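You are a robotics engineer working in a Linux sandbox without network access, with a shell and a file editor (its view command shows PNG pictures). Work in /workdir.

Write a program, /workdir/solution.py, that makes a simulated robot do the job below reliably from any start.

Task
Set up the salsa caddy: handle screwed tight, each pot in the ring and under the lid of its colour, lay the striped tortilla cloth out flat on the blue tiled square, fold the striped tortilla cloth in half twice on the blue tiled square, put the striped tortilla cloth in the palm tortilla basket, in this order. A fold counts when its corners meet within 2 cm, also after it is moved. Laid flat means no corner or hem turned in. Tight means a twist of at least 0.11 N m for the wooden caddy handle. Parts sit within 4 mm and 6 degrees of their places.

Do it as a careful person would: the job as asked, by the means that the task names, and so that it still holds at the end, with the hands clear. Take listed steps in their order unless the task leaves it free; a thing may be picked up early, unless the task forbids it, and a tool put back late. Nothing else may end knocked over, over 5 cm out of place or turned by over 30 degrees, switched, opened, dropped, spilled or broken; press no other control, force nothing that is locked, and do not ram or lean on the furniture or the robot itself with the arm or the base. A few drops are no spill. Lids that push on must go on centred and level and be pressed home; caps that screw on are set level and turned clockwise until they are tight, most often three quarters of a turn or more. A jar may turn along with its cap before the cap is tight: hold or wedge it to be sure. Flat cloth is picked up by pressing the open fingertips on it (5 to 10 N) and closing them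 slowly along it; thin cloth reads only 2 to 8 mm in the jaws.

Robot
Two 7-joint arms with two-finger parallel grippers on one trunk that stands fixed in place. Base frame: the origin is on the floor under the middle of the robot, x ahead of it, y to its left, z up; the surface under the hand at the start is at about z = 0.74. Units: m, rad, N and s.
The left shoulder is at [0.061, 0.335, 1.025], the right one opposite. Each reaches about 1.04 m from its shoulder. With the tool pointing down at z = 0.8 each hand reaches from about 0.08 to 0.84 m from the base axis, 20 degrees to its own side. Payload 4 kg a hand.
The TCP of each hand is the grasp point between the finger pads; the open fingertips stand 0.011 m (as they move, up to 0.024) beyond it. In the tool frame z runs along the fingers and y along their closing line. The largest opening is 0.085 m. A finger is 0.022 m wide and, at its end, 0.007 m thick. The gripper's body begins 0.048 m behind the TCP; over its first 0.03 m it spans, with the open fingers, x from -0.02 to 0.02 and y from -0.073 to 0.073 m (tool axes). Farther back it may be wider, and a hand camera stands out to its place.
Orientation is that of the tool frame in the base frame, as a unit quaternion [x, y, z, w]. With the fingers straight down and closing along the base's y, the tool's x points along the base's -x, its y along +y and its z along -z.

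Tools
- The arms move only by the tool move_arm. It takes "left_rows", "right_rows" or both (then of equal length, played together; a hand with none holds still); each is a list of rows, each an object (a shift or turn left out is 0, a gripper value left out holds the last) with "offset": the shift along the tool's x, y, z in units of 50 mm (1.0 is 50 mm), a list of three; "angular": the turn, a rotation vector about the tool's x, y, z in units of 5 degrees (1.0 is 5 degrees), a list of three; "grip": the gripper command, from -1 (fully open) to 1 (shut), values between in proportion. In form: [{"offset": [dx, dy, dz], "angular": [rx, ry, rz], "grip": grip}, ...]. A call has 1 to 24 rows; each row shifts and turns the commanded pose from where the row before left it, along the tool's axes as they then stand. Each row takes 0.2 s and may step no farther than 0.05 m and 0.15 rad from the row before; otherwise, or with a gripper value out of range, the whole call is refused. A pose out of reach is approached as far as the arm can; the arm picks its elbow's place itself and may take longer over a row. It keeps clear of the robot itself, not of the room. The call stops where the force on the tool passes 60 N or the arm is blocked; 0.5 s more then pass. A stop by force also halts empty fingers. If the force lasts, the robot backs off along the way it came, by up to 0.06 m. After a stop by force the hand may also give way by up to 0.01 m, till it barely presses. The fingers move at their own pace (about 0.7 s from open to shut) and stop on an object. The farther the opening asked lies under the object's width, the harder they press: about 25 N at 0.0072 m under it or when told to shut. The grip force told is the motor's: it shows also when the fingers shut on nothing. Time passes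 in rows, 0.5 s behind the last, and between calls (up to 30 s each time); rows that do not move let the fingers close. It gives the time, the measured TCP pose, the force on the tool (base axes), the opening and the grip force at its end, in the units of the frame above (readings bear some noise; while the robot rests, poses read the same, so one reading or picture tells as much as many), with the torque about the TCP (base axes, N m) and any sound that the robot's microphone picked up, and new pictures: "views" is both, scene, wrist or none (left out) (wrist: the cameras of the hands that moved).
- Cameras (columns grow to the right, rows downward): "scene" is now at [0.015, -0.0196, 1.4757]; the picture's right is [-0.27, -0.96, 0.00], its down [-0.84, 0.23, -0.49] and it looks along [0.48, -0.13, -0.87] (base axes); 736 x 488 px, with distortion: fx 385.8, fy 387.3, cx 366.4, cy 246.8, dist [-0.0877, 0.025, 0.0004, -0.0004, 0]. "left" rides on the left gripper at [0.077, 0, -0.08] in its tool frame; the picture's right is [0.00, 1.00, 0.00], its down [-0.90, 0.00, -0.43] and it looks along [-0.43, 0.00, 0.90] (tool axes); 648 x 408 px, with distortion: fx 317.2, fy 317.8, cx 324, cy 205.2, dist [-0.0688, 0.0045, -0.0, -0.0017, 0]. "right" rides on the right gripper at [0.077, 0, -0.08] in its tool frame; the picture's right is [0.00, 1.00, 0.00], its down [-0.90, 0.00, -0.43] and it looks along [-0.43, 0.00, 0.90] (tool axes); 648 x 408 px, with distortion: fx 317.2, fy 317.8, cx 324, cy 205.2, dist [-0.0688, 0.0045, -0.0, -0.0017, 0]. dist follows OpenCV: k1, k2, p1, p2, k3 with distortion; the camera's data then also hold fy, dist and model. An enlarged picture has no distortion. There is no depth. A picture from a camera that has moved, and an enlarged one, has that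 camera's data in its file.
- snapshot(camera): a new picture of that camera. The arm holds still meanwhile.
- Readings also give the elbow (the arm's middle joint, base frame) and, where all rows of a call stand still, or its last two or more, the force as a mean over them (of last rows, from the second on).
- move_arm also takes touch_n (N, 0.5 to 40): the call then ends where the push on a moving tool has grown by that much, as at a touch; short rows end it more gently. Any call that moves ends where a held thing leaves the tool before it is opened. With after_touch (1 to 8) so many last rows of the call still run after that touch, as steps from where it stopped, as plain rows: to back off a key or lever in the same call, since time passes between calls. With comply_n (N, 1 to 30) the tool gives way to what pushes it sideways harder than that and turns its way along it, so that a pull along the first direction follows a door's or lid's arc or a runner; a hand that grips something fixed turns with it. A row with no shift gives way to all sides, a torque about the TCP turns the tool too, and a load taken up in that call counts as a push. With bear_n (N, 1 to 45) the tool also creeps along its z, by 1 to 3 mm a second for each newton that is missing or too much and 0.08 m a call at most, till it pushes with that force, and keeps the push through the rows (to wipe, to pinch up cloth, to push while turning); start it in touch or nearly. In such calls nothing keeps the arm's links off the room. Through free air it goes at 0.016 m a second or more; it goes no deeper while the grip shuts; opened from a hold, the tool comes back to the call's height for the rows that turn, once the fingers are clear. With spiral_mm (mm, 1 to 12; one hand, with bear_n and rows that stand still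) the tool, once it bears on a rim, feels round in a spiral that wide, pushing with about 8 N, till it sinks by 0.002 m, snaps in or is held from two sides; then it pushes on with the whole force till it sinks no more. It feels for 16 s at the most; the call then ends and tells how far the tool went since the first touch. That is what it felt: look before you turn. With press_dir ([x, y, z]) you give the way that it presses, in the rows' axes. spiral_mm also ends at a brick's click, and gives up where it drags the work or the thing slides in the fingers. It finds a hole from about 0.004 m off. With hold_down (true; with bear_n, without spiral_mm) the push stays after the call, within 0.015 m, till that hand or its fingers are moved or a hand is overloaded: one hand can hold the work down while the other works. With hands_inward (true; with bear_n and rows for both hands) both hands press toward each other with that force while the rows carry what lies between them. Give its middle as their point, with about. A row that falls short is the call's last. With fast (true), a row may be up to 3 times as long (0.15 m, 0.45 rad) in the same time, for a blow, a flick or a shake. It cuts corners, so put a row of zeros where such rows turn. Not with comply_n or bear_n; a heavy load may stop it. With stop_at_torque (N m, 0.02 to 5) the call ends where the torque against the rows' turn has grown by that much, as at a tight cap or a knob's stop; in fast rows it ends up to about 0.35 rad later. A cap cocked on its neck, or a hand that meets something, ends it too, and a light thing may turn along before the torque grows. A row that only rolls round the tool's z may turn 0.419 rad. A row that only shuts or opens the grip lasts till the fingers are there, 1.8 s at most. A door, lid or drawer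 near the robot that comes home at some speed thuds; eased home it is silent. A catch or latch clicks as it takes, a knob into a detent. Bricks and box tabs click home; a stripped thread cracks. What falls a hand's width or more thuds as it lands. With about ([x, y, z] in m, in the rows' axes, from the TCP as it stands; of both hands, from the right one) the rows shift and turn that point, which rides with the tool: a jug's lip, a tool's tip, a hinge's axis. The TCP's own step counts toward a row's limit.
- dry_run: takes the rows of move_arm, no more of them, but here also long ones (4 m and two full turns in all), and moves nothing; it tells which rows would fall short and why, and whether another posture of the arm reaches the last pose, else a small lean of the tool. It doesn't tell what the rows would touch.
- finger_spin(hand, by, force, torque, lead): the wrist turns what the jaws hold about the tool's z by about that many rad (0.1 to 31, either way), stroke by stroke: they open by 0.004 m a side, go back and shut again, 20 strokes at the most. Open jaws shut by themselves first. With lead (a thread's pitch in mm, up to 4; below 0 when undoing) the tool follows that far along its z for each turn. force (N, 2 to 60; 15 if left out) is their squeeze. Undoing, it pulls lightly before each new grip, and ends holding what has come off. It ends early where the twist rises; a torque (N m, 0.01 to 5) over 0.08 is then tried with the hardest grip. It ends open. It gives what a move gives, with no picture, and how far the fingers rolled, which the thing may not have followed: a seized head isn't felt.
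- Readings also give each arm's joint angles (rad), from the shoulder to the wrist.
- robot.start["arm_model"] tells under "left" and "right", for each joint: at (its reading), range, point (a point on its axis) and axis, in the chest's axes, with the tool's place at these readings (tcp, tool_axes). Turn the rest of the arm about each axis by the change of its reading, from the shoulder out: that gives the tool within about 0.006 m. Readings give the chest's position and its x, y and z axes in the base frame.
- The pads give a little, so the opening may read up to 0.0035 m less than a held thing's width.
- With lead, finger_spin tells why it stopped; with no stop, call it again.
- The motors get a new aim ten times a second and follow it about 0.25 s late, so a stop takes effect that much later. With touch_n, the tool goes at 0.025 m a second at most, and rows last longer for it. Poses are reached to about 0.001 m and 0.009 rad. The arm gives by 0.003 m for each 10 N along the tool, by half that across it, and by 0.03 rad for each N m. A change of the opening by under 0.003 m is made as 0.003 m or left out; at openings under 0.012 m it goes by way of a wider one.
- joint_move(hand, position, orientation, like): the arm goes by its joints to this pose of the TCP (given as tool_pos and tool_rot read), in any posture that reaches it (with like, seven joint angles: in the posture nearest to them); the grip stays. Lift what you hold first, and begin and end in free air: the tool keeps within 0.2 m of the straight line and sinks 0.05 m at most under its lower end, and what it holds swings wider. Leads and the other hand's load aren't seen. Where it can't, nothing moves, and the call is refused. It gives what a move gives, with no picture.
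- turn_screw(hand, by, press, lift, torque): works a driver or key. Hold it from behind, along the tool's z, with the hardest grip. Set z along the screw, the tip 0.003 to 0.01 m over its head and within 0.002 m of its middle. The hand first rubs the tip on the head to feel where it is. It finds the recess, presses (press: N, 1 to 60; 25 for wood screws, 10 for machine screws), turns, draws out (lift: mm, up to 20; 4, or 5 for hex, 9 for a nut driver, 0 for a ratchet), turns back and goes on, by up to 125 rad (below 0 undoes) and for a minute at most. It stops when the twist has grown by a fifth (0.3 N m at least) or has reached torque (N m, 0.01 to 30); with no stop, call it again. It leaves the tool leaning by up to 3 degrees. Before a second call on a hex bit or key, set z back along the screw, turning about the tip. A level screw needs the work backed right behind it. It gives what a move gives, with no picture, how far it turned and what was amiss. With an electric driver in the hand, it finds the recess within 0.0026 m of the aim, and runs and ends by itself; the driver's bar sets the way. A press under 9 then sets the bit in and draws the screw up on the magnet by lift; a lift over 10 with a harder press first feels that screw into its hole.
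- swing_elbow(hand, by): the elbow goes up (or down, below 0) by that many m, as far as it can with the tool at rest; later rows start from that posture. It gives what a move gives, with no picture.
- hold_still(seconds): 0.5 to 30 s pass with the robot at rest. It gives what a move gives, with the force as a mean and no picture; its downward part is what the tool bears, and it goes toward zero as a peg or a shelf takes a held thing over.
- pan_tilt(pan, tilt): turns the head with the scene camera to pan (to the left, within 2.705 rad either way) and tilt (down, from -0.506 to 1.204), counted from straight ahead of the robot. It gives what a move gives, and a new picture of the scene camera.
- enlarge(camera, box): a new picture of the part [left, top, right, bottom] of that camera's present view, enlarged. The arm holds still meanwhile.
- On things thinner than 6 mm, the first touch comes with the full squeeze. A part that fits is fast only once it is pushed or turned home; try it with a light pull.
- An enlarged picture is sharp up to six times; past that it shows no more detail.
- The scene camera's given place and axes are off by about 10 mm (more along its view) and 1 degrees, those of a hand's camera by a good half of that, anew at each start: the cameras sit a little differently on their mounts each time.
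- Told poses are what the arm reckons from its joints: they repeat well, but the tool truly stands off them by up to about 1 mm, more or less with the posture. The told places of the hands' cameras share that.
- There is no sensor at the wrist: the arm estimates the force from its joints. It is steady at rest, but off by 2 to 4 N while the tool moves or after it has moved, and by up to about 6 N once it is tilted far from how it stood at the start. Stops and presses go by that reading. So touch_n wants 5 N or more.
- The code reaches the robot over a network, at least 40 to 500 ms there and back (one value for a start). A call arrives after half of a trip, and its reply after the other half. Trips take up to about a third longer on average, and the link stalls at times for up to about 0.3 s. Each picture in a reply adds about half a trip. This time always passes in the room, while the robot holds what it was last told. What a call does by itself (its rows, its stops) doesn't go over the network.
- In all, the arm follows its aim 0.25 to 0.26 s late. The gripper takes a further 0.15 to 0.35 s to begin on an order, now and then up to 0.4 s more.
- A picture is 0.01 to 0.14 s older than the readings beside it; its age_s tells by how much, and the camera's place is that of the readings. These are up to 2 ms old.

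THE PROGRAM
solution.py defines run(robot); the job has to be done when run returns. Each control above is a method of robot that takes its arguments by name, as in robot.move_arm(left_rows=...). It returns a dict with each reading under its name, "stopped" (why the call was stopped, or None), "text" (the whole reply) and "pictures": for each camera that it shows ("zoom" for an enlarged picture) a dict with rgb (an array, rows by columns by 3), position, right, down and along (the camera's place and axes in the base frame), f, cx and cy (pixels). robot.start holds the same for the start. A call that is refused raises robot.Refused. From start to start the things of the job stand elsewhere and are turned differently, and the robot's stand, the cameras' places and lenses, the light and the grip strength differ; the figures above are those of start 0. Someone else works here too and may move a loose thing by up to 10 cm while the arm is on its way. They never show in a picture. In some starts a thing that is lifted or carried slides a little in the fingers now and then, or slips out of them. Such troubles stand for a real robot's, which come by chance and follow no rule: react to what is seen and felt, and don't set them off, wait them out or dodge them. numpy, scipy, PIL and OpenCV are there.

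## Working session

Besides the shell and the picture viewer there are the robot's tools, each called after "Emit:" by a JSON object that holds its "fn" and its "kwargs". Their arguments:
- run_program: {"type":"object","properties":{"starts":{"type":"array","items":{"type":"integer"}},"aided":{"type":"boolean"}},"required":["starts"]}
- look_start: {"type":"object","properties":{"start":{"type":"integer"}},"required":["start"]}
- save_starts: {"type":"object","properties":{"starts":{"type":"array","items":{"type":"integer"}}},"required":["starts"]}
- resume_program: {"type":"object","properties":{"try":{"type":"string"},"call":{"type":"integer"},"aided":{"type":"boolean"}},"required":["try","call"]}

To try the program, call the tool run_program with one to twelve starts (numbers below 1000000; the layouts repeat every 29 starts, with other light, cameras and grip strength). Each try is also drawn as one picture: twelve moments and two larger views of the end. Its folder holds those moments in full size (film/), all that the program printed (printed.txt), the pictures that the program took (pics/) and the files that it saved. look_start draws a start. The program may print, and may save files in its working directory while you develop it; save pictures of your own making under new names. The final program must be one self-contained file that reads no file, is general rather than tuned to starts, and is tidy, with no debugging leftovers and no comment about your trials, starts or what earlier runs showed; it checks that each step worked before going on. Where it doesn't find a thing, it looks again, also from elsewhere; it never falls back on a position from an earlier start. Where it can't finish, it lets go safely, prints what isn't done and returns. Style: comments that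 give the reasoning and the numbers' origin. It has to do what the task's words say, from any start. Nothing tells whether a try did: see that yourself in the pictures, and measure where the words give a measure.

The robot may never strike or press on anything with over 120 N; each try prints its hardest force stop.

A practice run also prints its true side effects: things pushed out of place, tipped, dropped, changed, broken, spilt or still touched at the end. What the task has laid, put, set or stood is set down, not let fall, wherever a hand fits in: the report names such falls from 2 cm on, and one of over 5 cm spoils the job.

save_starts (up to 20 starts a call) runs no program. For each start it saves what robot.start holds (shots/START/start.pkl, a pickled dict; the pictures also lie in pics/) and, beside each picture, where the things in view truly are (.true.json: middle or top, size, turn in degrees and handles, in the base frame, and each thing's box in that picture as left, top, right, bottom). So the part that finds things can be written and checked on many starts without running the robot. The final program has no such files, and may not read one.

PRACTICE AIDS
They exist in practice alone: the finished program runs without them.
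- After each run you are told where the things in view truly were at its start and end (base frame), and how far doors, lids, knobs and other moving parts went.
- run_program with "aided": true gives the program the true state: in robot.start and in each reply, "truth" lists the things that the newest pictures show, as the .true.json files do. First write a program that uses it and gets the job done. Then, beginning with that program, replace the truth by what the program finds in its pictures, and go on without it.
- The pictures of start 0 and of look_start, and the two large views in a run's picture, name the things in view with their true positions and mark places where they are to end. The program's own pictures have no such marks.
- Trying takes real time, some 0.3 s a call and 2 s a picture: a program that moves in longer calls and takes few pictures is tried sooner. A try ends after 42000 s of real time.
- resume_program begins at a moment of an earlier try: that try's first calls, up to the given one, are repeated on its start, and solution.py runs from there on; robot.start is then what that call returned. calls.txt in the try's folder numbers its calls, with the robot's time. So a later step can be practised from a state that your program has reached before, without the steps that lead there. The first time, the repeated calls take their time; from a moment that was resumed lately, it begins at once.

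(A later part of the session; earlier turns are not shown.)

Emit:
{"fn": "run_program", "kwargs": {"starts": [401,402,412,413,414,415,416,417,418,419,420,422], "aided": true}}

```text
start 401: the program ran to its end; ended at 735 s after 287 calls; force stops 0; side effects: spilled 7 ml or g; something was spilt; picture: runs/136_start401/film.png
truly, at the start (base frame, m): stone caddy base middle [0.603, -0.378, 0.756], turned -107.0 degrees; red salsa pot middle [0.461, -0.173, 0.765], turned 123.0 degrees; red pot lid middle [0.323, -0.286, 0.763], turned -90.0 degrees; green salsa pot middle [0.274, -0.446, 0.767], turned -102.0 degrees; green pot lid middle [0.322, -0.364, 0.763], turned -90.0 degrees; white cream pot middle [0.402, -0.365, 0.769], turned -90.0 degrees; white pot lid middle [0.323, -0.208, 0.763], turned -90.0 degrees; wooden caddy handle middle [0.392, -0.443, 0.81], turned -90.0 degrees; striped tortilla cloth middle [0.652, 0.429, 0.758], its own corners [[0.774, 0.419, 0.741], [0.714, 0.461, 0.747], [0.612, 0.415, 0.741], [0.701, 0.394, 0.767]], 20% lying open; blue tiled square top [0.465, 0.03, 0.74], turned 90.0 degrees; tortilla basket top [0.385, 0.345, 0.745], turned -89.0 degrees; palm tortilla basket middle [0.385, 0.345, 0.76], turned -89.0 degrees; purple prep board middle [0.362, -0.322, 0.744], turned -90.0 degrees; caddy leaflet middle [0.848, 0.004, 0.873], turned -97.0 degrees
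truly, at the end (base frame, m): stone caddy base middle [0.603, -0.378, 0.756], turned -107.0 degrees; red salsa pot middle [0.664, -0.395, 0.779], turned 107.0 degrees; red pot lid middle [0.664, -0.394, 0.809], turned -104.0 degrees; green salsa pot middle [0.588, -0.315, 0.779], turned 1.0 degrees; green pot lid middle [0.588, -0.313, 0.809], turned -73.0 degrees; white cream pot middle [0.556, -0.421, 0.779], turned -94.0 degrees; white pot lid middle [0.557, -0.42, 0.809], turned -125.0 degrees; wooden caddy handle middle [0.603, -0.378, 0.82], turned -77.0 degrees; striped tortilla cloth middle [0.652, 0.429, 0.758], its own corners [[0.774, 0.419, 0.741], [0.714, 0.461, 0.747], [0.612, 0.415, 0.741], [0.701, 0.394, 0.767]], 20% lying open; blue tiled square top [0.465, 0.03, 0.74], turned 90.0 degrees; tortilla basket top [0.385, 0.345, 0.745], turned -89.0 degrees; palm tortilla basket middle [0.385, 0.345, 0.76], turned -89.0 degrees; purple prep board middle [0.362, -0.322, 0.744], turned -90.0 degrees
place: the green lid is no longer where it was seen

start 402: the program ran to its end; ended at 609 s after 267 calls; force stops 0; side effects: none; picture: runs/136_start402/film.png
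truly, at the start (base frame, m): stone caddy base middle [0.652, -0.408, 0.756], turned 82.0 degrees; red salsa pot middle [0.522, -0.077, 0.761], turned 164.0 degrees; red pot lid middle [0.385, -0.339, 0.763], turned -90.0 degrees; green salsa pot middle [0.465, -0.339, 0.769], turned -90.0 degrees; green pot lid middle [0.367, -0.498, 0.763], turned -150.0 degrees; white cream pot middle [0.465, -0.417, 0.769], turned -90.0 degrees; white pot lid middle [0.385, -0.261, 0.763], turned -90.0 degrees; wooden caddy handle middle [0.455, -0.495, 0.81], turned -90.0 degrees; striped tortilla cloth middle [0.703, 0.371, 0.758], its own corners [[0.805, 0.292, 0.767], [0.737, 0.391, 0.741], [0.655, 0.374, 0.741], [0.758, 0.342, 0.77]], 18% lying open; blue tiled square top [0.515, -0.02, 0.74], turned 90.0 degrees; tortilla basket top [0.441, 0.312, 0.745], turned -96.0 degrees; palm tortilla basket middle [0.441, 0.312, 0.76], turned -96.0 degrees; purple prep board middle [0.425, -0.375, 0.744], turned -90.0 degrees
truly, at the end (base frame, m): stone caddy base middle [0.652, -0.408, 0.756], turned 82.0 degrees; red salsa pot middle [0.589, -0.399, 0.779], turned 157.0 degrees; red pot lid middle [0.589, -0.398, 0.809], turned -67.0 degrees; green salsa pot middle [0.676, -0.466, 0.779], turned -99.0 degrees; green pot lid middle [0.676, -0.466, 0.809], turned -132.0 degrees; white cream pot middle [0.691, -0.357, 0.779], turned -88.0 degrees; white pot lid middle [0.69, -0.358, 0.809], turned -101.0 degrees; wooden caddy handle middle [0.652, -0.408, 0.82], turned -66.0 degrees; striped tortilla cloth middle [0.703, 0.371, 0.758], its own corners [[0.805, 0.292, 0.767], [0.737, 0.391, 0.741], [0.655, 0.374, 0.741], [0.758, 0.342, 0.77]], 18% lying open; blue tiled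 square top [0.515, -0.02, 0.74], turned 90.0 degrees; tortilla basket top [0.441, 0.312, 0.745], turned -96.0 degrees; purple prep board middle [0.425, -0.375, 0.744], turned -90.0 degrees; palm tortilla basket middle [0.441, 0.312, 0.76], turned -96.0 degrees

start 412: the program ran to its end; ended at 406 s after 194 calls; force stops 0; side effects: none; picture: runs/136_start412/film.png
truly, at the start (base frame, m): stone caddy base middle [0.603, -0.3, 0.756], turned -169.0 degrees; red salsa pot middle [0.396, -0.087, 0.761], turned 53.0 degrees; red pot lid middle [0.329, -0.331, 0.763], turned -89.0 degrees; green salsa pot middle [0.41, -0.37, 0.769], turned 140.0 degrees; green pot lid middle [0.308, -0.41, 0.763], turned 105.0 degrees; white cream pot middle [0.293, -0.492, 0.769], turned 97.0 degrees; white pot lid middle [0.328, -0.253, 0.763], turned -89.0 degrees; wooden caddy handle middle [0.401, -0.486, 0.81], turned -89.0 degrees; striped tortilla cloth middle [0.677, 0.381, 0.754], its own corners [[0.802, 0.398, 0.741], [0.739, 0.428, 0.741], [0.614, 0.321, 0.741], [0.71, 0.312, 0.74]], 26% lying open; blue tiled square top [0.465, -0.02, 0.74], turned 90.0 degrees; tortilla basket top [0.398, 0.31, 0.745], turned -89.0 degrees; purple prep board middle [0.369, -0.366, 0.744], turned -89.0 degrees; palm tortilla basket middle [0.398, 0.31, 0.76], turned -89.0 degrees; caddy leaflet middle [0.869, -0.139, 0.873], turned -98.0 degrees
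truly, at the end (base frame, m): stone caddy base middle [0.603, -0.3, 0.756], turned -169.0 degrees; red salsa pot middle [0.396, -0.087, 0.761], turned 53.0 degrees; red pot lid middle [0.329, -0.331, 0.763], turned -89.0 degrees; green salsa pot middle [0.41, -0.37, 0.769], turned 140.0 degrees; green pot lid middle [0.308, -0.41, 0.763], turned 105.0 degrees; white cream pot middle [0.293, -0.492, 0.769], turned 97.0 degrees; white pot lid middle [0.328, -0.253, 0.763], turned -89.0 degrees; wooden caddy handle middle [0.528, -0.371, 0.764], turned -41.0 degrees; striped tortilla cloth middle [0.677, 0.381, 0.754], its own corners [[0.802, 0.398, 0.741], [0.739, 0.428, 0.741], [0.614, 0.321, 0.741], [0.71, 0.312, 0.74]], 26% lying open; blue tiled square top [0.465, -0.02, 0.74], turned 90.0 degrees; tortilla basket top [0.398, 0.31, 0.745], turned -89.0 degrees; palm tortilla basket middle [0.398, 0.31, 0.76], turned -89.0 degrees; purple prep board middle [0.369, -0.366, 0.744], turned -89.0 degrees
mount_handle: stopped in row 8 (right hand): the held thing left the tool; the commanded pose is now the measured one
mount_handle: the jaws read 0.000 m, not the width of the brown handle
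mount_handle: the jaws read 0.000 m, not the width of the brown handle
mount_handle: the jaws read 0.000 m, not the width of the brown handle
mount_handle: the handle was not seen standing
Not done: handle, red pot, green pot, white pot, red lid, green lid, white lid, cloth

start 413: the program ran to its end; ended at 563 s after 253 calls; force stops 0; side effects: none; picture: runs/136_start413/film.png
truly, at the start (base frame, m): stone caddy base middle [0.635, -0.27, 0.756], turned -90.0 degrees; red salsa pot middle [0.478, -0.111, 0.765], turned 63.0 degrees; red pot lid middle [0.382, -0.251, 0.763], turned -88.0 degrees; green salsa pot middle [0.485, -0.252, 0.769], turned 15.0 degrees; green pot lid middle [0.362, -0.364, 0.763], turned -2.0 degrees; white cream pot middle [0.465, -0.326, 0.769], turned -88.0 degrees; white pot lid middle [0.379, -0.173, 0.763], turned -88.0 degrees; wooden caddy handle middle [0.458, -0.405, 0.81], turned -88.0 degrees; striped tortilla cloth middle [0.751, 0.426, 0.755], its own corners [[0.87, 0.377, 0.759], [0.821, 0.457, 0.742], [0.704, 0.438, 0.754], [0.786, 0.361, 0.741]], 26% lying open; blue tiled square top [0.515, 0.03, 0.74], turned 90.0 degrees; tortilla basket top [0.425, 0.353, 0.745], turned -88.0 degrees; palm tortilla basket middle [0.425, 0.353, 0.76], turned -88.0 degrees; purple prep board middle [0.423, -0.286, 0.744], turned -88.0 degrees
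truly, at the end (base frame, m): stone caddy base middle [0.635, -0.27, 0.756], turned -90.0 degrees; red salsa pot middle [0.7, -0.27, 0.779], turned -28.0 degrees; red pot lid middle [0.699, -0.27, 0.809], turned -96.0 degrees; green salsa pot middle [0.603, -0.215, 0.779], turned 11.0 degrees; green pot lid middle [0.603, -0.214, 0.809], turned 16.0 degrees; white cream pot middle [0.603, -0.325, 0.779], turned -89.0 degrees; white pot lid middle [0.603, -0.324, 0.809], turned -114.0 degrees; wooden caddy handle middle [0.635, -0.27, 0.82], turned -67.0 degrees; striped tortilla cloth middle [0.751, 0.426, 0.755], its own corners [[0.87, 0.377, 0.759], [0.821, 0.457, 0.742], [0.704, 0.438, 0.754], [0.786, 0.361, 0.741]], 26% lying open; blue tiled square top [0.515, 0.03, 0.74], turned 90.0 degrees; tortilla basket top [0.425, 0.353, 0.745], turned -88.0 degrees; palm tortilla basket middle [0.425, 0.353, 0.76], turned -88.0 degrees; purple prep board middle [0.423, -0.286, 0.744], turned -88.0 degrees

start 414: the program ran to its end; ended at 854 s after 331 calls; force stops 0; side effects: none; picture: runs/136_start414/film.png
truly, at the start (base frame, m): stone caddy base middle [0.637, -0.367, 0.756], turned -7.0 degrees; red salsa pot middle [0.423, -0.16, 0.766], turned 4.0 degrees; red pot lid middle [0.299, -0.345, 0.763], turned 1.0 degrees; green salsa pot middle [0.415, -0.289, 0.769], turned -90.0 degrees; green pot lid middle [0.327, -0.442, 0.763], turned 98.0 degrees; white cream pot middle [0.415, -0.367, 0.769], turned -90.0 degrees; white pot lid middle [0.335, -0.166, 0.761], turned -10.0 degrees; wooden caddy handle middle [0.405, -0.445, 0.81], turned -90.0 degrees; striped tortilla cloth middle [0.662, 0.361, 0.757], its own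 corners [[0.783, 0.338, 0.747], [0.729, 0.413, 0.741], [0.598, 0.288, 0.741], [0.707, 0.346, 0.761]], 24% lying open; blue tiled square top [0.465, 0.03, 0.74], turned 90.0 degrees; tortilla basket top [0.374, 0.336, 0.745], turned -92.0 degrees; palm tortilla basket middle [0.374, 0.336, 0.76], turned -92.0 degrees; purple prep board middle [0.375, -0.325, 0.744], turned -90.0 degrees; caddy leaflet middle [0.851, 0.068, 0.873], turned -84.0 degrees
truly, at the end (base frame, m): stone caddy base middle [0.637, -0.367, 0.756], turned -7.0 degrees; red salsa pot middle [0.646, -0.303, 0.779], turned 3.0 degrees; red pot lid middle [0.647, -0.303, 0.809], turned 7.0 degrees; green salsa pot middle [0.578, -0.392, 0.779], turned -129.0 degrees; green pot lid middle [0.579, -0.39, 0.809], turned 89.0 degrees; white cream pot middle [0.688, -0.406, 0.779], turned -92.0 degrees; white pot lid middle [0.688, -0.405, 0.809], turned -47.0 degrees; wooden caddy handle middle [0.637, -0.367, 0.82], turned -68.0 degrees; striped tortilla cloth middle [0.662, 0.361, 0.757], its own corners [[0.783, 0.338, 0.747], [0.729, 0.413, 0.741], [0.598, 0.288, 0.741], [0.707, 0.346, 0.761]], 24% lying open; blue tiled square top [0.465, 0.03, 0.74], turned 90.0 degrees; tortilla basket top [0.374, 0.336, 0.745], turned -92.0 degrees; palm tortilla basket middle [0.374, 0.336, 0.76], turned -92.0 degrees; purple prep board middle [0.375, -0.325, 0.744], turned -90.0 degrees
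place: the white lid did not go into its seat

start 415: the program ran to its end; ended at 620 s after 291 calls; force stops 0; side effects: none; picture: runs/136_start415/film.png
truly, at the start (base frame, m): stone caddy base middle [0.689, -0.219, 0.756], turned 89.0 degrees; red salsa pot middle [0.515, -0.211, 0.769], turned -90.0 degrees; red pot lid middle [0.437, -0.248, 0.763], turned -86.0 degrees; green salsa pot middle [0.515, -0.289, 0.769], turned -90.0 degrees; green pot lid middle [0.406, -0.4, 0.763], turned -44.0 degrees; white cream pot middle [0.497, -0.364, 0.769], turned -177.0 degrees; white pot lid middle [0.431, -0.109, 0.755], turned -148.0 degrees; wooden caddy handle middle [0.505, -0.445, 0.81], turned -90.0 degrees; striped tortilla cloth middle [0.774, 0.368, 0.757], its own corners [[0.893, 0.327, 0.741], [0.848, 0.385, 0.745], [0.715, 0.363, 0.741], [0.762, 0.285, 0.741]], 25% lying open; blue tiled square top [0.565, 0.03, 0.74], turned 90.0 degrees; tortilla basket top [0.498, 0.349, 0.745], turned -88.0 degrees; purple prep board middle [0.475, -0.325, 0.744], turned -90.0 degrees; palm tortilla basket middle [0.498, 0.349, 0.76], turned -88.0 degrees
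truly, at the end (base frame, m): stone caddy base middle [0.69, -0.264, 0.756], turned 89.0 degrees; red salsa pot middle [0.625, -0.263, 0.779], turned -70.0 degrees; red pot lid middle [0.624, -0.262, 0.809], turned -62.0 degrees; green salsa pot middle [0.721, -0.319, 0.779], turned -88.0 degrees; green pot lid middle [0.72, -0.318, 0.809], turned -30.0 degrees; white cream pot middle [0.722, -0.208, 0.779], turned -160.0 degrees; white pot lid middle [0.721, -0.208, 0.809], turned -166.0 degrees; wooden caddy handle middle [0.69, -0.264, 0.82], turned -64.0 degrees; striped tortilla cloth middle [0.774, 0.368, 0.757], its own corners [[0.893, 0.327, 0.741], [0.848, 0.385, 0.745], [0.715, 0.363, 0.741], [0.762, 0.285, 0.741]], 25% lying open; blue tiled square top [0.565, 0.03, 0.74], turned 90.0 degrees; tortilla basket top [0.498, 0.349, 0.745], turned -88.0 degrees; palm tortilla basket middle [0.498, 0.349, 0.76], turned -88.0 degrees; purple prep board middle [0.475, -0.325, 0.744], turned -90.0 degrees
place: the red pot did not go into its seat

start 416: the program ran to its end; ended at 609 s after 271 calls; force stops 0; side effects: none; picture: runs/136_start416/film.png
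truly, at the start (base frame, m): stone caddy base middle [0.56, -0.316, 0.756], turned 8.0 degrees; red salsa pot middle [0.432, -0.148, 0.761], turned 47.0 degrees; red pot lid middle [0.29, -0.412, 0.763], turned -86.0 degrees; green salsa pot middle [0.37, -0.406, 0.769], turned -86.0 degrees; green pot lid middle [0.27, -0.554, 0.763], turned -158.0 degrees; white cream pot middle [0.39, -0.488, 0.769], turned -41.0 degrees; white pot lid middle [0.279, -0.292, 0.762], turned -8.0 degrees; wooden caddy handle middle [0.371, -0.563, 0.81], turned -86.0 degrees; striped tortilla cloth middle [0.598, 0.278, 0.758], its own corners [[0.714, 0.283, 0.743], [0.653, 0.317, 0.745], [0.547, 0.267, 0.741], [0.651, 0.256, 0.765]], 20% lying open; blue tiled square top [0.415, -0.07, 0.74], turned 90.0 degrees; tortilla basket top [0.351, 0.239, 0.745], turned -91.0 degrees; purple prep board middle [0.333, -0.445, 0.744], turned -86.0 degrees; palm tortilla basket middle [0.351, 0.239, 0.76], turned -91.0 degrees; caddy leaflet middle [0.815, -0.189, 0.873], turned -81.0 degrees
truly, at the end (base frame, m): stone caddy base middle [0.56, -0.36, 0.756], turned 8.0 degrees; red salsa pot middle [0.55, -0.296, 0.779], turned 22.0 degrees; red pot lid middle [0.55, -0.296, 0.809], turned -66.0 degrees; green salsa pot middle [0.51, -0.4, 0.779], turned -106.0 degrees; green pot lid middle [0.511, -0.399, 0.809], turned -126.0 degrees; white cream pot middle [0.619, -0.384, 0.779], turned -21.0 degrees; white pot lid middle [0.619, -0.383, 0.809], turned -22.0 degrees; wooden caddy handle middle [0.56, -0.36, 0.82], turned -47.0 degrees; striped tortilla cloth middle [0.598, 0.278, 0.758], its own corners [[0.714, 0.283, 0.743], [0.653, 0.317, 0.745], [0.547, 0.267, 0.741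], [0.651, 0.256, 0.765]], 20% lying open; blue tiled square top [0.415, -0.07, 0.74], turned 90.0 degrees; tortilla basket top [0.351, 0.239, 0.745], turned -91.0 degrees; purple prep board middle [0.333, -0.445, 0.744], turned -86.0 degrees; palm tortilla basket middle [0.351, 0.239, 0.76], turned -91.0 degrees

start 417: the program ran to its end; ended at 590 s after 267 calls; force stops 0; side effects: none; picture: runs/136_start417/film.png
truly, at the start (base frame, m): stone caddy base middle [0.69, -0.319, 0.756], turned -80.0 degrees; red salsa pot middle [0.468, -0.051, 0.761], turned -46.0 degrees; red pot lid middle [0.52, -0.365, 0.763], turned -87.0 degrees; green salsa pot middle [0.515, -0.289, 0.769], turned -90.0 degrees; green pot lid middle [0.435, -0.367, 0.763], turned -90.0 degrees; white cream pot middle [0.442, -0.469, 0.769], turned -15.0 degrees; white pot lid middle [0.43, -0.187, 0.763], turned -113.0 degrees; wooden caddy handle middle [0.505, -0.445, 0.81], turned -90.0 degrees; striped tortilla cloth middle [0.776, 0.362, 0.756], its own corners [[0.889, 0.332, 0.741], [0.831, 0.4, 0.746], [0.713, 0.331, 0.741], [0.824, 0.344, 0.762]], 19% lying open; blue tiled square top [0.565, 0.03, 0.74], turned 90.0 degrees; tortilla basket top [0.5, 0.354, 0.745], turned -93.0 degrees; purple prep board middle [0.475, -0.325, 0.744], turned -90.0 degrees; palm tortilla basket middle [0.5, 0.354, 0.76], turned -93.0 degrees
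truly, at the end (base frame, m): stone caddy base middle [0.689, -0.318, 0.756], turned -80.0 degrees; red salsa pot middle [0.753, -0.308, 0.779], turned -73.0 degrees; red pot lid middle [0.753, -0.308, 0.809], turned -40.0 degrees; green salsa pot middle [0.648, -0.269, 0.779], turned -92.0 degrees; green pot lid middle [0.649, -0.269, 0.809], turned -80.0 degrees; white cream pot middle [0.667, -0.378, 0.779], turned 4.0 degrees; white pot lid middle [0.668, -0.379, 0.809], turned -141.0 degrees; wooden caddy handle middle [0.689, -0.318, 0.82], turned -72.0 degrees; striped tortilla cloth middle [0.776, 0.362, 0.756], its own corners [[0.889, 0.332, 0.741], [0.831, 0.4, 0.746], [0.713, 0.331, 0.741], [0.824, 0.344, 0.762]], 19% lying open; blue tiled square top [0.565, 0.03, 0.74], turned 90.0 degrees; tortilla basket top [0.5, 0.354, 0.745], turned -93.0 degrees; palm tortilla basket middle [0.5, 0.354, 0.76], turned -93.0 degrees; purple prep board middle [0.475, -0.325, 0.744], turned -90.0 degrees
place: stopped in row 4 (right hand): the held thing left the tool; the commanded pose is now the measured one

start 418: the program ran to its end; ended at 900 s after 375 calls; force stops 0; side effects: none; picture: runs/136_start418/film.png
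truly, at the start (base frame, m): stone caddy base middle [0.548, -0.47, 0.756], turned 72.0 degrees; red salsa pot middle [0.334, -0.142, 0.761], turned 92.0 degrees; red pot lid middle [0.285, -0.389, 0.763], turned -90.0 degrees; green salsa pot middle [0.365, -0.389, 0.769], turned -90.0 degrees; green pot lid middle [0.257, -0.489, 0.763], turned -46.0 degrees; white cream pot middle [0.365, -0.467, 0.769], turned -90.0 degrees; white pot lid middle [0.28, -0.262, 0.76], turned -2.0 degrees; wooden caddy handle middle [0.355, -0.545, 0.81], turned -90.0 degrees; striped tortilla cloth middle [0.595, 0.273, 0.756], its own corners [[0.703, 0.233, 0.747], [0.659, 0.313, 0.748], [0.555, 0.239, 0.744], [0.645, 0.254, 0.761]], 19% lying open; blue tiled square top [0.415, -0.07, 0.74], turned 90.0 degrees; tortilla basket top [0.325, 0.258, 0.745], turned -89.0 degrees; purple prep board middle [0.325, -0.425, 0.744], turned -90.0 degrees; palm tortilla basket middle [0.325, 0.258, 0.76], turned -89.0 degrees
truly, at the end (base frame, m): stone caddy base middle [0.548, -0.469, 0.756], turned 72.0 degrees; red salsa pot middle [0.487, -0.45, 0.779], turned 69.0 degrees; red pot lid middle [0.487, -0.451, 0.809], turned -64.0 degrees; green salsa pot middle [0.562, -0.531, 0.779], turned -104.0 degrees; green pot lid middle [0.561, -0.53, 0.809], turned -28.0 degrees; white cream pot middle [0.595, -0.426, 0.779], turned -75.0 degrees; white pot lid middle [0.595, -0.427, 0.809], turned -27.0 degrees; wooden caddy handle middle [0.548, -0.469, 0.82], turned -64.0 degrees; striped tortilla cloth middle [0.595, 0.273, 0.756], its own corners [[0.703, 0.233, 0.747], [0.659, 0.313, 0.748], [0.555, 0.239, 0.744], [0.645, 0.254, 0.761]], 19% lying open; blue tiled square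 top [0.415, -0.07, 0.74], turned 90.0 degrees; tortilla basket top [0.325, 0.258, 0.745], turned -89.0 degrees; purple prep board middle [0.325, -0.425, 0.744], turned -90.0 degrees; palm tortilla basket middle [0.325, 0.258, 0.76], turned -89.0 degrees
place: the white lid is not seen in its place
place: the white lid was not made out
place: the white lid was not made out
place: the white lid was not made out

start 419: the program ran to its end; ended at 611 s after 265 calls; force stops 0; side effects: none; picture: runs/136_start419/film.png
truly, at the start (base frame, m): stone caddy base middle [0.552, -0.335, 0.756], turned 93.0 degrees; red salsa pot middle [0.315, -0.146, 0.761], turned -94.0 degrees; red pot lid middle [0.278, -0.393, 0.763], turned -89.0 degrees; green salsa pot middle [0.358, -0.392, 0.769], turned -89.0 degrees; green pot lid middle [0.263, -0.589, 0.761], turned 177.0 degrees; white cream pot middle [0.265, -0.473, 0.769], turned -112.0 degrees; white pot lid middle [0.278, -0.315, 0.763], turned -89.0 degrees; wooden caddy handle middle [0.35, -0.548, 0.81], turned -89.0 degrees; striped tortilla cloth middle [0.598, 0.305, 0.76], its own corners [[0.708, 0.247, 0.769], [0.66, 0.329, 0.746], [0.545, 0.282, 0.741], [0.641, 0.29, 0.76]], 18% lying open; blue tiled square top [0.415, -0.07, 0.74], turned 90.0 degrees; tortilla basket top [0.328, 0.265, 0.745], turned -93.0 degrees; purple prep board middle [0.319, -0.429, 0.744], turned -89.0 degrees; palm tortilla basket middle [0.328, 0.265, 0.76], turned -93.0 degrees
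truly, at the end (base frame, m): stone caddy base middle [0.534, -0.375, 0.756], turned 92.0 degrees; red salsa pot middle [0.47, -0.378, 0.779], turned -165.0 degrees; red pot lid middle [0.47, -0.378, 0.809], turned -108.0 degrees; green salsa pot middle [0.568, -0.428, 0.779], turned -90.0 degrees; green pot lid middle [0.569, -0.427, 0.809], turned -142.0 degrees; white cream pot middle [0.564, -0.318, 0.779], turned -78.0 degrees; white pot lid middle [0.564, -0.318, 0.809], turned -95.0 degrees; wooden caddy handle middle [0.534, -0.375, 0.82], turned -54.0 degrees; striped tortilla cloth middle [0.598, 0.305, 0.76], its own corners [[0.708, 0.247, 0.769], [0.66, 0.329, 0.746], [0.545, 0.282, 0.741], [0.641, 0.29, 0.76]], 18% lying open; blue tiled square top [0.415, -0.07, 0.74], turned 90.0 degrees; tortilla basket top [0.328, 0.265, 0.745], turned -93.0 degrees; purple prep board middle [0.319, -0.429, 0.744], turned -89.0 degrees; palm tortilla basket middle [0.328, 0.265, 0.76], turned -93.0 degrees

start 420: the program ran to its end; ended at 602 s after 255 calls; force stops 0; side effects: none; picture: runs/136_start420/film.png
truly, at the start (base frame, m): stone caddy base middle [0.559, -0.22, 0.756], turned -84.0 degrees; red salsa pot middle [0.363, -0.186, 0.769], turned 141.0 degrees; red pot lid middle [0.283, -0.288, 0.763], turned -88.0 degrees; green salsa pot middle [0.275, -0.47, 0.769], turned 65.0 degrees; green pot lid middle [0.285, -0.366, 0.763], turned -88.0 degrees; white cream pot middle [0.365, -0.363, 0.769], turned -88.0 degrees; white pot lid middle [0.28, -0.21, 0.763], turned -88.0 degrees; wooden caddy handle middle [0.357, -0.442, 0.81], turned -88.0 degrees; striped tortilla cloth middle [0.605, 0.383, 0.756],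 its own corners [[0.729, 0.35, 0.766], [0.675, 0.429, 0.743], [0.564, 0.349, 0.747], [0.629, 0.351, 0.747]], 24% lying open; blue tiled square top [0.415, 0.03, 0.74], turned 90.0 degrees; tortilla basket top [0.34, 0.361, 0.745], turned -88.0 degrees; purple prep board middle [0.324, -0.322, 0.744], turned -88.0 degrees; palm tortilla basket middle [0.34, 0.361, 0.76], turned -88.0 degrees; caddy leaflet middle [0.821, -0.075, 0.873], turned -90.0 degrees
truly, at the end (base frame, m): stone caddy base middle [0.559, -0.264, 0.756], turned -84.0 degrees; red salsa pot middle [0.622, -0.256, 0.779], turned 122.0 degrees; red pot lid middle [0.621, -0.257, 0.809], turned -93.0 degrees; green salsa pot middle [0.522, -0.212, 0.779], turned 112.0 degrees; green pot lid middle [0.522, -0.212, 0.809], turned -67.0 degrees; white cream pot middle [0.533, -0.323, 0.779], turned -84.0 degrees; white pot lid middle [0.535, -0.322, 0.809], turned -116.0 degrees; wooden caddy handle middle [0.559, -0.264, 0.82], turned -52.0 degrees; striped tortilla cloth middle [0.605, 0.383, 0.756], its own corners [[0.729, 0.35, 0.766], [0.675, 0.429, 0.743], [0.564, 0.349, 0.747], [0.629, 0.351, 0.747]], 24% lying open; blue tiled square top [0.415, 0.03, 0.74], turned 90.0 degrees; tortilla basket top [0.34, 0.361, 0.745], turned -88.0 degrees; palm tortilla basket middle [0.34, 0.361, 0.76], turned -88.0 degrees; purple prep board middle [0.324, -0.322, 0.744], turned -88.0 degrees

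start 422: the program ran to its end; ended at 576 s after 256 calls; force stops 0; side effects: none; picture: runs/136_start422/film.png
truly, at the start (base frame, m): stone caddy base middle [0.585, -0.22, 0.756], turned -90.0 degrees; red salsa pot middle [0.423, -0.136, 0.769], turned -94.0 degrees; red pot lid middle [0.322, -0.246, 0.763], turned -91.0 degrees; green salsa pot middle [0.402, -0.247, 0.769], turned -91.0 degrees; green pot lid middle [0.276, -0.32, 0.762], turned -172.0 degrees; white cream pot middle [0.401, -0.325, 0.769], turned -91.0 degrees; white pot lid middle [0.323, -0.168, 0.763], turned -91.0 degrees; wooden caddy handle middle [0.39, -0.403, 0.81], turned -91.0 degrees; striped tortilla cloth middle [0.668, 0.474, 0.757], its own corners [[0.78, 0.442, 0.75], [0.714, 0.498, 0.742], [0.664, 0.479, 0.771], [0.723, 0.442, 0.779]], 20% lying open; blue tiled square top [0.465, 0.08, 0.74], turned 90.0 degrees; tortilla basket top [0.393, 0.397, 0.745], turned -87.0 degrees; palm tortilla basket middle [0.393, 0.397, 0.76], turned -87.0 degrees; purple prep board middle [0.362, -0.283, 0.744], turned -91.0 degrees
truly, at the end (base frame, m): stone caddy base middle [0.585, -0.22, 0.756], turned -90.0 degrees; red salsa pot middle [0.649, -0.22, 0.779], turned -111.0 degrees; red pot lid middle [0.648, -0.22, 0.809], turned -98.0 degrees; green salsa pot middle [0.553, -0.164, 0.779], turned -88.0 degrees; green pot lid middle [0.554, -0.163, 0.809], turned -163.0 degrees; white cream pot middle [0.553, -0.275, 0.779], turned -85.0 degrees; white pot lid middle [0.552, -0.275, 0.809], turned -116.0 degrees; wooden caddy handle middle [0.585, -0.22, 0.82], turned -60.0 degrees; striped tortilla cloth middle [0.668, 0.474, 0.757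], its own corners [[0.78, 0.442, 0.75], [0.714, 0.498, 0.742], [0.664, 0.479, 0.771], [0.723, 0.442, 0.779]], 20% lying open; blue tiled square top [0.465, 0.08, 0.74], turned 90.0 degrees; tortilla basket top [0.393, 0.397, 0.745], turned -87.0 degrees; palm tortilla basket middle [0.393, 0.397, 0.76], turned -87.0 degrees; purple prep board middle [0.362, -0.282, 0.744], turned -91.0 degrees
```

```bash
cd /workdir/dev; cp solution_final.py ../solution.py; grep -v "^400" reg.txt | cut -c1-190 | tail -30; grep "^400" reg.txt | grep -E "open 0.(2|4|5)" | cut -c1-170
```

```text
120_start220/look26.pkl 133 [110. 279. 109. 295.] -> [110. 279. 111. 296.] open 0.37 [7. 6. 4. 3.] [0, 0] [0, 0]
120_start220/look32.pkl 91 [289. 280. 290. 294.] -> [289. 282. 290. 294.] open 0.97 [4. 3. 5. 4.] [0, 0] [0, 0]
120_start220/look38.pkl 33 [120. 204. 210. 222.] -> [121. 205. 209. 222.] open 0.39 [ 2.  4.  3. 40.] [0, 0] [0, 0]
120_start220/look44.pkl 65 [288. 288. 280. 287.] -> [288. 288. 281. 287.] open 0.95 [1. 1. 2. 3.] [0, 0] [0, 0]
120_start220/look50.pkl 83 [299. 145. 294. 148.] -> [299. 146. 294. 147.] open 0.51 [4. 5. 5. 3.] [1, 0] [1, 0]
120_start215/look08.pkl 26 [291. 246. 287. 289.] -> [291. 247. 287. 289.] open 0.89 [4. 2. 1. 8.] [0, 0] [0, 0]
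120_start215/look38.pkl 26 [282. 291. 293. 289.] -> [282. 292. 293. 289.] open 0.97 [3. 5. 2. 5.] [0, 0] [0, 0]
105_start213/look26.pkl 26 [293. 287. 283. 290.] -> [293. 288. 283. 290.] open 0.97 [5. 3. 0. 1.] [0, 0] [0, 0]
105_start209/look02.pkl 31 [257. 171. 179. 150.] -> [259. 170. 177. 154.] open 0.29 [63. 12. 48. 20.] [0, 0] [0, 0]
105_start209/look08.pkl 88 [288. 287. 293. 293.] -> [288. 288. 293. 293.] open 0.98 [2. 4. 2. 3.] [0, 0] [0, 0]
105_start209/look14.pkl 49 [192. 250.  90. 252.] -> [192. 251.  90. 252.] open 0.35 [18.  5. 26.  9.] [0, 0] [0, 0]
105_start209/look20.pkl 32 [291. 287. 282. 291.] -> [291. 287. 283. 292.] open 0.96 [4. 3. 2. 5.] [0, 0] [0, 0]
105_start209/look26.pkl 117 [125. 266. 143. 187.] -> [128. 265. 140. 190.] open 0.33 [ 5. 15. 21. 20.] [0, 0] [0, 0]
105_start209/look32.pkl 53 [286. 288. 263. 272.] -> [287. 289. 263. 273.] open 0.88 [18.  8.  1.  3.] [0, 0] [0, 0]
105_start209/look38.pkl 84 [277. 283. 260. 285.] -> [278. 283. 260. 285.] open 0.89 [1. 1. 2. 1.] [0, 0] [0, 0]
104_start203/look02.pkl 37 [287. 129. 228. 105.] -> [288. 129. 229. 105.] open 0.28 [26. 47.  9. 18.] [0, 0] [0, 0]
104_start203/look08.pkl 403 [290. 289. 287. 287.] -> [290. 290. 288. 291.] open 0.97 [3. 8. 2. 3.] [0, 0] [0, 0]
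104_start203/look14.pkl 139 [250. 128. 184. 298.] -> [248. 136. 182. 294.] open 0.48 [35.  8. 10. 32.] [0, 0] [0, 0]
104_start203/look20.pkl 330 [265. 279. 256. 291.] -> [264. 279. 261. 294.] open 0.87 [ 1.  4. 17.  5.] [0, 0] [0, 0]
093_start192/look08.pkl 55 [293. 291. 282. 265.] -> [294. 292. 282. 265.] open 0.92 [4. 4. 5. 9.] [0, 0] [0, 0]
093_start191/look08.pkl 220 [284. 143. 293. 145.] -> [285. 147. 293. 144.] open 0.49 [2. 3. 3. 6.] [0, 0] [0, 0]
093_start191/look14.pkl 268 [291. 289. 289. 291.] -> [291. 291. 291. 292.] open 0.99 [3. 2. 3. 4.] [0, 0] [0, 0]
079_start179/look20.pkl 170 [295. 289. 286. 292.] -> [295. 289. 286. 292.] open 0.98 [4. 6. 2. 1.] [0, 0] [0, 0]
079_start174/look08.pkl 48 [249. 280. 239. 292.] -> [249. 281. 239. 292.] open 0.79 [ 4. 15. 20.  7.] [0, 0] [0, 0]
073_start162/look02.pkl 1442 [390.  94. 139. 272.] -> [397. 125. 165. 250.] open 0.44 [93. 21. 19.  0.] [0, 0] [0, 0]
073_start162/look08.pkl 5220 [181. 131. 117. 165.] -> [176. 302. 159. 134.] open 0.37 [ 7. 10. 20.  8.] [0, 0] [0, 0]
072_start116/look08.pkl 36 [292. 287. 287. 288.] -> [291. 288. 287. 288.] open 0.96 [3. 3. 2. 1.] [0, 0] [0, 0]
027_start47/look02.pkl 36 [284. 287. 286. 291.] -> [284. 287. 287. 291.] open 0.96 [3. 3. 7. 4.] [0, 0] [0, 0]
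019_start47/look08.pkl 46 [263. 280. 230. 295.] -> [264. 281. 230. 295.] open 0.82 [15.  4.  5.  5.] [0, 0] [0, 0]
compared 996
400:331 70 [238. 295. 130. 235.] -> [239. 297. 130. 235.] open 0.54 [14.  9. 24.  5.] [0, 0] [0, 0]
400:406 537 [275. 146. 297. 147.] -> [298. 144. 295. 147.] open 0.50 [5. 4. 2. 2.] [0, 0] [1, 0]
400:413 627 [273. 146. 299. 147.] -> [297. 145. 295. 147.] open 0.50 [5. 3. 2. 2.] [0, 0] [1, 0]
400:524 186 [300. 146. 294. 147.] -> [300. 147. 294. 147.] open 0.51 [5. 3. 5. 2.] [1, 0] [1, 0]
400:541 33 [157. 153. 151. 143.] -> [157. 153. 153. 143.] open 0.27 [2. 8. 4. 5.] [0, 0] [0, 0]
400:579 231 [152. 148. 147. 141.] -> [151. 148. 152. 142.] open 0.26 [3. 3. 3. 6.] [0, 0] [0, 0]
400:586 512 [153. 147. 144. 132.] -> [150. 148. 151. 142.] open 0.26 [3. 3. 3. 7.] [0, 0] [0, 0]
400:606 372 [233. 136. 228. 183.] -> [233. 129. 230. 198.] open 0.42 [20. 19. 32. 22.] [0, 0] [0, 0]
400:627 36 [227. 146. 219. 228.] -> [226. 147. 219. 228.] open 0.45 [24.  5. 41. 27.] [0, 0] [0, 0]
400:697 459 [303. 147. 282. 144.] -> [301. 147. 294. 143.] open 0.50 [13.  5.  6.  1.] [0, 0] [0, 0]
400:705 303 [301. 146. 294. 144.] -> [301. 147. 295. 143.] open 0.50 [13.  5.  6.  1.] [0, 0] [0, 0]
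400:724 835 [106. 291. 127. 289.] -> [106. 294. 136. 289.] open 0.40 [10.  6.  8. 13.] [0, 0] [0, 0]
400:743 74 [154. 277. 138. 292.] -> [154. 282. 138. 291.] open 0.48 [ 1.  7. 23.  2.] [0, 0] [0, 0]
400:760 373 [214. 300.   2. 319.] -> [211. 293.  28. 287.] open 0.40 [41.  8.  8.  0.] [0, 0] [0, 0]
400:1090 893 [302. 138. 271. 150.] -> [301. 143. 291. 148.] open 0.50 [ 4.  5. 17.  1.] [0, 0] [0, 0]
400:1097 3355 [246. 140. 245. 149.] -> [301. 143. 291. 148.] open 0.50 [ 4.  6. 17.  1.] [0, 0] [0, 0]
400:1340 1040 [295. 142. 272. 149.] -> [297. 146. 292. 148.] open 0.50 [5. 3. 3. 1.] [0, 0] [1, 0]
400:1347 836 [292. 141. 282. 149.] -> [298. 146. 292. 148.] open 0.50 [5. 3. 3. 1.] [0, 0] [1, 0]
400:1418 597 [297. 144. 277. 147.] -> [296. 147. 292. 146.] open 0.50 [3. 5. 4. 0.] [0, 0] [1, 0]
400:1425 673 [296. 143. 279. 147.] -> [295. 147. 293. 146.] open 0.50 [3. 5. 4. 1.] [0, 0] [1, 0]
400:1448 125 [138. 296. 152. 289.] -> [139. 298. 152. 289.] open 0.49 [ 4. 15.  5. 10.] [0, 0] [0, 0]
400:1465 427 [137. 285. 178. 263.] -> [136. 288. 182. 265.] open 0.51 [ 1.  7.  5. 23.] [0, 0] [0, 0]
400:1564 864 [272. 144. 293. 148.] -> [298. 145. 292. 148.] open 0.50 [7. 3. 3. 1.] [0, 0] [1, 0]
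400:1571 805 [295. 144. 266. 148.] -> [298. 145. 292. 148.] open 0.50 [7. 3. 3. 1.] [0, 0] [1, 0]
400:1592 1719 [181. 302. 117. 239.] -> [197. 302. 131. 262.] open 0.53 [36. 16.  5.  1.] [0, 0] [0, 0]
400:1610 1536 [192. 321. 103. 255.] -> [196. 304. 143. 245.] open 0.51 [45. 17. 17. 19.] [0, 0] [0, 0]
400:1627 1992 [190. 310. 124. 225.] -> [193. 303. 147. 248.] open 0.52 [40. 17. 10. 18.] [0, 0] [0, 0]
400:1646 2310 [180. 315. 133. 213.] -> [192. 302. 144. 247.] open 0.51 [41. 20. 10. 17.] [0, 0] [0, 0]
400:1664 2178 [181. 310. 110. 232.] -> [195. 307. 145. 242.] open 0.52 [43. 24.  9. 10.] [0, 0] [0, 0]
400:1684 1015 [180. 217. 129. 330.] -> [208. 179. 179. 335.] open 0.46 [13. 22.  4. 54.] [0, 0] [0, 0]
400:1703 464 [101. 258. 350. 147.] -> [228. 173. 330. 146.] open 0.47 [19. 12. 35. 18.] [0, 0] [0, 0]
400:1990 1002 [284. 142. 279. 148.] -> [297. 146. 294. 147.] open 0.50 [5. 5. 3. 1.] [0, 0] [1, 0]
400:1997 736 [297. 143. 281. 148.] -> [297. 146. 295. 147.] open 0.50 [5. 5. 3. 2.] [0, 0] [1, 0]
```

```bash
cd /workdir/dev; cp -r src src_136; sed -n "$(grep -n '^def yaw_and_lean' ../solution.py | cut -d: -f1),+160p" ../solution.py | head -165; grep -n "^def hand_balls" -B12 -A28 ../solution.py | cut -d- -f2-; grep -n "^def swing" -A8 ../solution.py
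```

```text
def yaw_and_lean(rot):
    lean = swing(-UP, rot[:, 2])
    return heading(-(turned(-lean) @ rot)[:, 0]), lean


def wrist_turn(hand, pos, yaw):
    """About how far from the middle of its range (+-3.05) the last joint stands at this yaw."""
    return wrap(yaw - np.pi - heading(np.asarray(pos)[:2] - SHOULDER[hand][:2]))


def within_reach(hand, place, rot, carried=(0, 0, 0), level_jaws=False):
    """The pose that has the tool's point `carried` at `place`, leaning from `rot` only as far as
    the arm's reach demands. With level_jaws it leans about the closing line, so that both
    fingertips stay at one height."""
    axis = rot[:, 1] if level_jaws else unit(np.cross(place - SHOULDER[hand], UP))
    angles = np.arange(-90, 91) * 0.01
    rots = turned(angles[:, None] * axis) @ rot
    reach = np.linalg.norm(place - rots @ np.add(carried, (0, 0, WRIST_BACK)) - SHOULDER[hand], axis=1)
    best = rots[np.argmin(1000 * np.abs(reach - np.clip(reach, *WRIST_RANGE)) + np.abs(angles))]
    return place - best @ carried, best


def reaching(hand, pos, yaw, lean=(0, 0, 0)):
    return within_reach(hand, pos, pointing_down(yaw, lean))


def looking(hand, eye, yaw=np.pi, lean=(0, 0, 0)):
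    """The pose that puts the hand's camera at `eye`. Tipped by 0.25 rad, the part of its picture
    that the fingers leave free is centred on what lies straight below; `lean` turns it from there."""
    return within_reach(hand, eye, pointing_down(yaw, lean) @ turned([0, 0.25, 0]), CAMERA_AT)


class Leg:
    """One straight stretch of a move. poses: {hand: (position, orientation) or None to stay};
    opening: of those hands' jaws, set at once, or (from, to) to go there evenly."""

    def __init__(self, poses, speed=0.22, opening=None, rows=1):
        self.poses, self.speed, self.opening, self.rows = poses, speed, opening, rows


class Rig:
    """The robot's controls, in terms of poses in the base frame."""

    def __init__(self, robot):
        self.robot, self.state = robot, robot.start
        self.mounts = {camera: np.zeros(6) for camera in ("scene",) + HANDS}
        self.head = robot.start["pictures"].get("scene")

    def call(self, control, **arguments):
        try:
            reply = getattr(self.robot, control)(**arguments)
        except self.robot.Refused as refusal:
            raise Trouble(f"{control} was refused: {refusal}") from None
        if "left_tool_pos" in reply:
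            self.state = reply
        return reply

    def pos(self, hand):
        return np.array(self.state[f"{hand}_tool_pos"])

    def rot(self, hand):
        return Rotation.from_quat(self.state[f"{hand}_tool_rot"]).as_matrix()

    def opening(self, hand):
        return self.state[f"{hand}_opening"]

    def force(self, hand):
        return np.array(self.state.get(f"{hand}_mean force", self.state[f"{hand}_ft_force"]))

    def shifted(self, hand, shift):
        return self.pos(hand) + shift, self.rot(hand)

    def raised(self, hand, height):
        """The present pose, moved up to `height` over the table if it is lower."""
        return self.shifted(hand, UP * max(0.0, TABLE + height - self.pos(hand)[2]))

    def rows(self, legs):
        """The rows of move_arm for these legs. Position, yaw and lean change evenly, and the yaw
        goes the way round that stays within the last joint's range."""
        hands = [hand for hand in HANDS if any(hand in leg.poses for leg in legs)]
        rows, now = {hand: [] for hand in hands}, {}
        for hand in hands:
            pos, (yaw, lean) = self.pos(hand), yaw_and_lean(self.rot(hand))
            by_joint = np.pi + heading(pos - SHOULDER[hand]) - SIDE[hand] * self.state[f"{hand}_joint angles"][6]
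            now[hand] = np.concatenate([pos, [by_joint + wrap(yaw - by_joint)], lean])
        for leg in legs:
            goal, count = dict(now), leg.rows
            for hand, pose in leg.poses.items():
                if pose is None:
                    continue
                yaw, lean = yaw_and_lean(pose[1])
                middle = np.pi + heading(pose[0] - SHOULDER[hand])
                yaw = now[hand][3] + wrap(yaw - now[hand][3])
                if abs(yaw - middle) > np.pi and abs(yaw - now[hand][3]) > 0.3:
                    yaw = middle + wrap(yaw - middle)
                goal[hand] = np.concatenate([pose[0], [yaw], lean])
                change = goal[hand] - now[hand]
                # The wrist keeps to the speed too: a quick lean swings the elbow, and the tool strays.
                way = max(np.linalg.norm(change[:3]), WRIST_BACK * np.linalg.norm(change[4:]))
                count = max(count, way / (leg.speed * ROW_TIME), np.linalg.norm(change[3:]) / 0.13)     # 0.15 rad is allowed
            count = int(np.ceil(count))
            for hand in hands:
                steps = np.linspace(now[hand], goal[hand], count + 1)
                for number, (a, b) in enumerate(zip(steps, steps[1:]), 1):
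                    rot = pointing_down(a[3], a[4:])
                    row = {"offset": (rot.T @ (b[:3] - a[:3]) / 0.05).tolist(),
                           "angular": (rotvec_of(rot.T @ pointing_down(b[3], b[4:])) / np.radians(5)).tolist()}
                    if leg.opening is not None and hand in leg.poses:
                        first, last = np.broadcast_to(leg.opening, 2)
                        width = first + (last - first) * number / count
                        row["grip"] = float(np.clip(1 - 2 * width / OPEN, -1, 1))
                    rows[hand].append(row)
            now = goal
        return rows

    def move(self, *legs, **options):
        """Run the legs. Returns whether a stop that was asked for (touch_n, stop_at_torque)
        ended them; any other stop, or a pose out of reach, raises Trouble."""
        rows = self.rows(legs)
        for first in range(0, len(next(iter(rows.values()))), 24):
            reply = self.call("move_arm", **{f"{hand}_rows": part[first:first + 24] for hand, part in rows.items()},
                              **options)
            if reply["stopped"] and "asked" in reply["stopped"]:
                return True
            if reply["stopped"]:
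                raise (Slipped if "left the tool" in reply["stopped"] else Trouble)(reply["stopped"])
            if "out of reach" in reply["text"]:
                raise FellShort("a pose was out of reach")
        return False

    def go(self, hand, pose=None, speed=0.22, opening=None, rows=1, **options):
        return self.move(Leg({hand: pose}, speed, opening, rows), **options)

    def home(self, hand):
        """High up beside the work, the elbow straight up, the last joint in mid-range."""
        if self.pos(hand)[2] < TABLE + 0.22:
            x, y, _ = self.pos(hand)
            y = SIDE[hand] * max(SIDE[hand] * y, -0.12)     # out from under the other arm as it rises
            self.go(hand, reaching(hand, above((x, y), 0.24), *yaw_and_lean(self.rot(hand))))
        self.call("joint_move", hand=hand, position=[0.46, 0.40 * SIDE[hand], TABLE + 0.31],
                  orientation=Rotation.from_matrix(pointing_down(np.pi)).as_quat().tolist(),
                  like=[-0.17, 0.27, 0.0, 1.55, 0.0, 1.3, 0.17])

    def unwind(self, hand):
        """Work close to the shoulder winds the first joints up toward their ends; undo that."""
        angles = self.state[f"{hand}_joint angles"]
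        if abs(angles[0]) > 1.5 or abs(angles[2]) > 0.7:
            self.home(hand)

    def snap(self, camera):
        return View(self.call("snapshot", camera=camera)["pictures"][camera], camera, self.mounts[camera])

    def look_from(self, hand, xy, height, yaw=np.pi, lean=(0, 0, 0)):
        """The view of a hand's camera from this place, or from as near to it as the arm gets."""
        with contextlib.suppress(FellShort):
            self.go(hand, looking(hand, above(xy, height), yaw, lean), opening=OPEN)
        return self.snap(hand)

    def turn_head(self, xy):
        """Aim the scene camera, which stands 0.74 m over the table, at a point on it."""
        tilt = min(np.arctan2(0.74, np.hypot(*xy[:2])), 1.2)
HELD = 0.0009               # shut jaws read 0, or 0.0015 and more with cloth in them
DOUBLE = 0.0022             # a ridge of one layer reads 0.0015 to 0.0021, one of two layers more
JAW_STEP = 0.0041           # slow closing, a row; the jaws make no step under 0.003 m
CROSSED = 1.7               # the line between the hands can't turn farther: the forearms would meet
# A hand as balls (x, y, z, radius) in its tool frame, measured in pictures: fingers and their
# links, the camera and its bracket, the box opposite to that, the body and the wrist.
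HAND_SHAPE = np.array([(0, 0.02, 0.008, 0.014), (0, -0.02, 0.008, 0.014), (0, 0.035, -0.025, 0.018),
                       (0, -0.035, -0.025, 0.018), (0, 0.045, -0.06, 0.025), (0, -0.045, -0.06, 0.025),
                       (0.08, 0, -0.088, 0.024), (0.06, 0, -0.125, 0.025), (-0.042, 0, -0.085, 0.026),
                       (0, 0, -0.1, 0.045), (0, 0, -0.16, 0.05), (0, 0, -0.23, 0.06), (0, 0, -0.31, 0.07)])


1309:def hand_balls(hand, pose):
    """The hand's balls in the base frame, and one more for the forearm, on its way to the shoulder."""
    balls = np.column_stack([pose[0] + HAND_SHAPE[:, :3] @ pose[1].T, HAND_SHAPE[:, 3]])
    return np.vstack([balls, balls[-1] + [*0.11 * unit(SHOULDER[hand][:2] - balls[-1, :2]), 0, -0.02]])


def tips_at(hand, xy, height, yaw, lean=(0, 0, 0)):
    """The pose that has the fingertips at this place; on the table, level with each other if it can be."""
    arguments = hand, above(xy, height), pointing_down(yaw, lean), (0, 0, fingertips(PINCH / 2))
    pose = within_reach(*arguments, level_jaws=height < 0.03 and abs(arguments[2][2, 1]) < 0.01)
    reached = np.linalg.norm(wrist_of(pose) - SHOULDER[hand]) < WRIST_RANGE[1] + 0.003
    return pose if reached and pose[1][2, 2] < -np.cos(0.62) else within_reach(*arguments)


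def wrist_of(pose):
    return pose[0] - WRIST_BACK * pose[1][:, 2]


def room(hand, pose, blocks):
    """The hand's gap to the blocks, and to the other upper arm, which the wrist meets 0.18 m from
    its shoulder. A lean that lifts a fingertip off the table counts as no room."""
    gap = min(block.clearance(hand_balls(hand, pose)) for block in blocks)
    gap = min(gap, dist(wrist_of(pose), SHOULDER[OTHER[hand]]) - 0.19)
    return min(gap, 0.2 - abs(pose[1][2, 1])) if (pose[0] + fingertips(0) * pose[1][:, 2])[2] < TABLE + 0.0075 else gap


def press(rig, hands, force, **options):
    """Bear on the table with the fingertips; the push takes a second or two to build up."""
    for _ in range(5):
71:def swing(a, b):
72-    """Rotation vector of the shortest turn that takes direction a to b."""
73-    axis = np.cross(a, b)
74-    return unit(axis) * np.arctan2(np.linalg.norm(axis), np.dot(a, b))
75-
76-
77-class Frame:
78-    """A place and a turn on the table."""
79-
```

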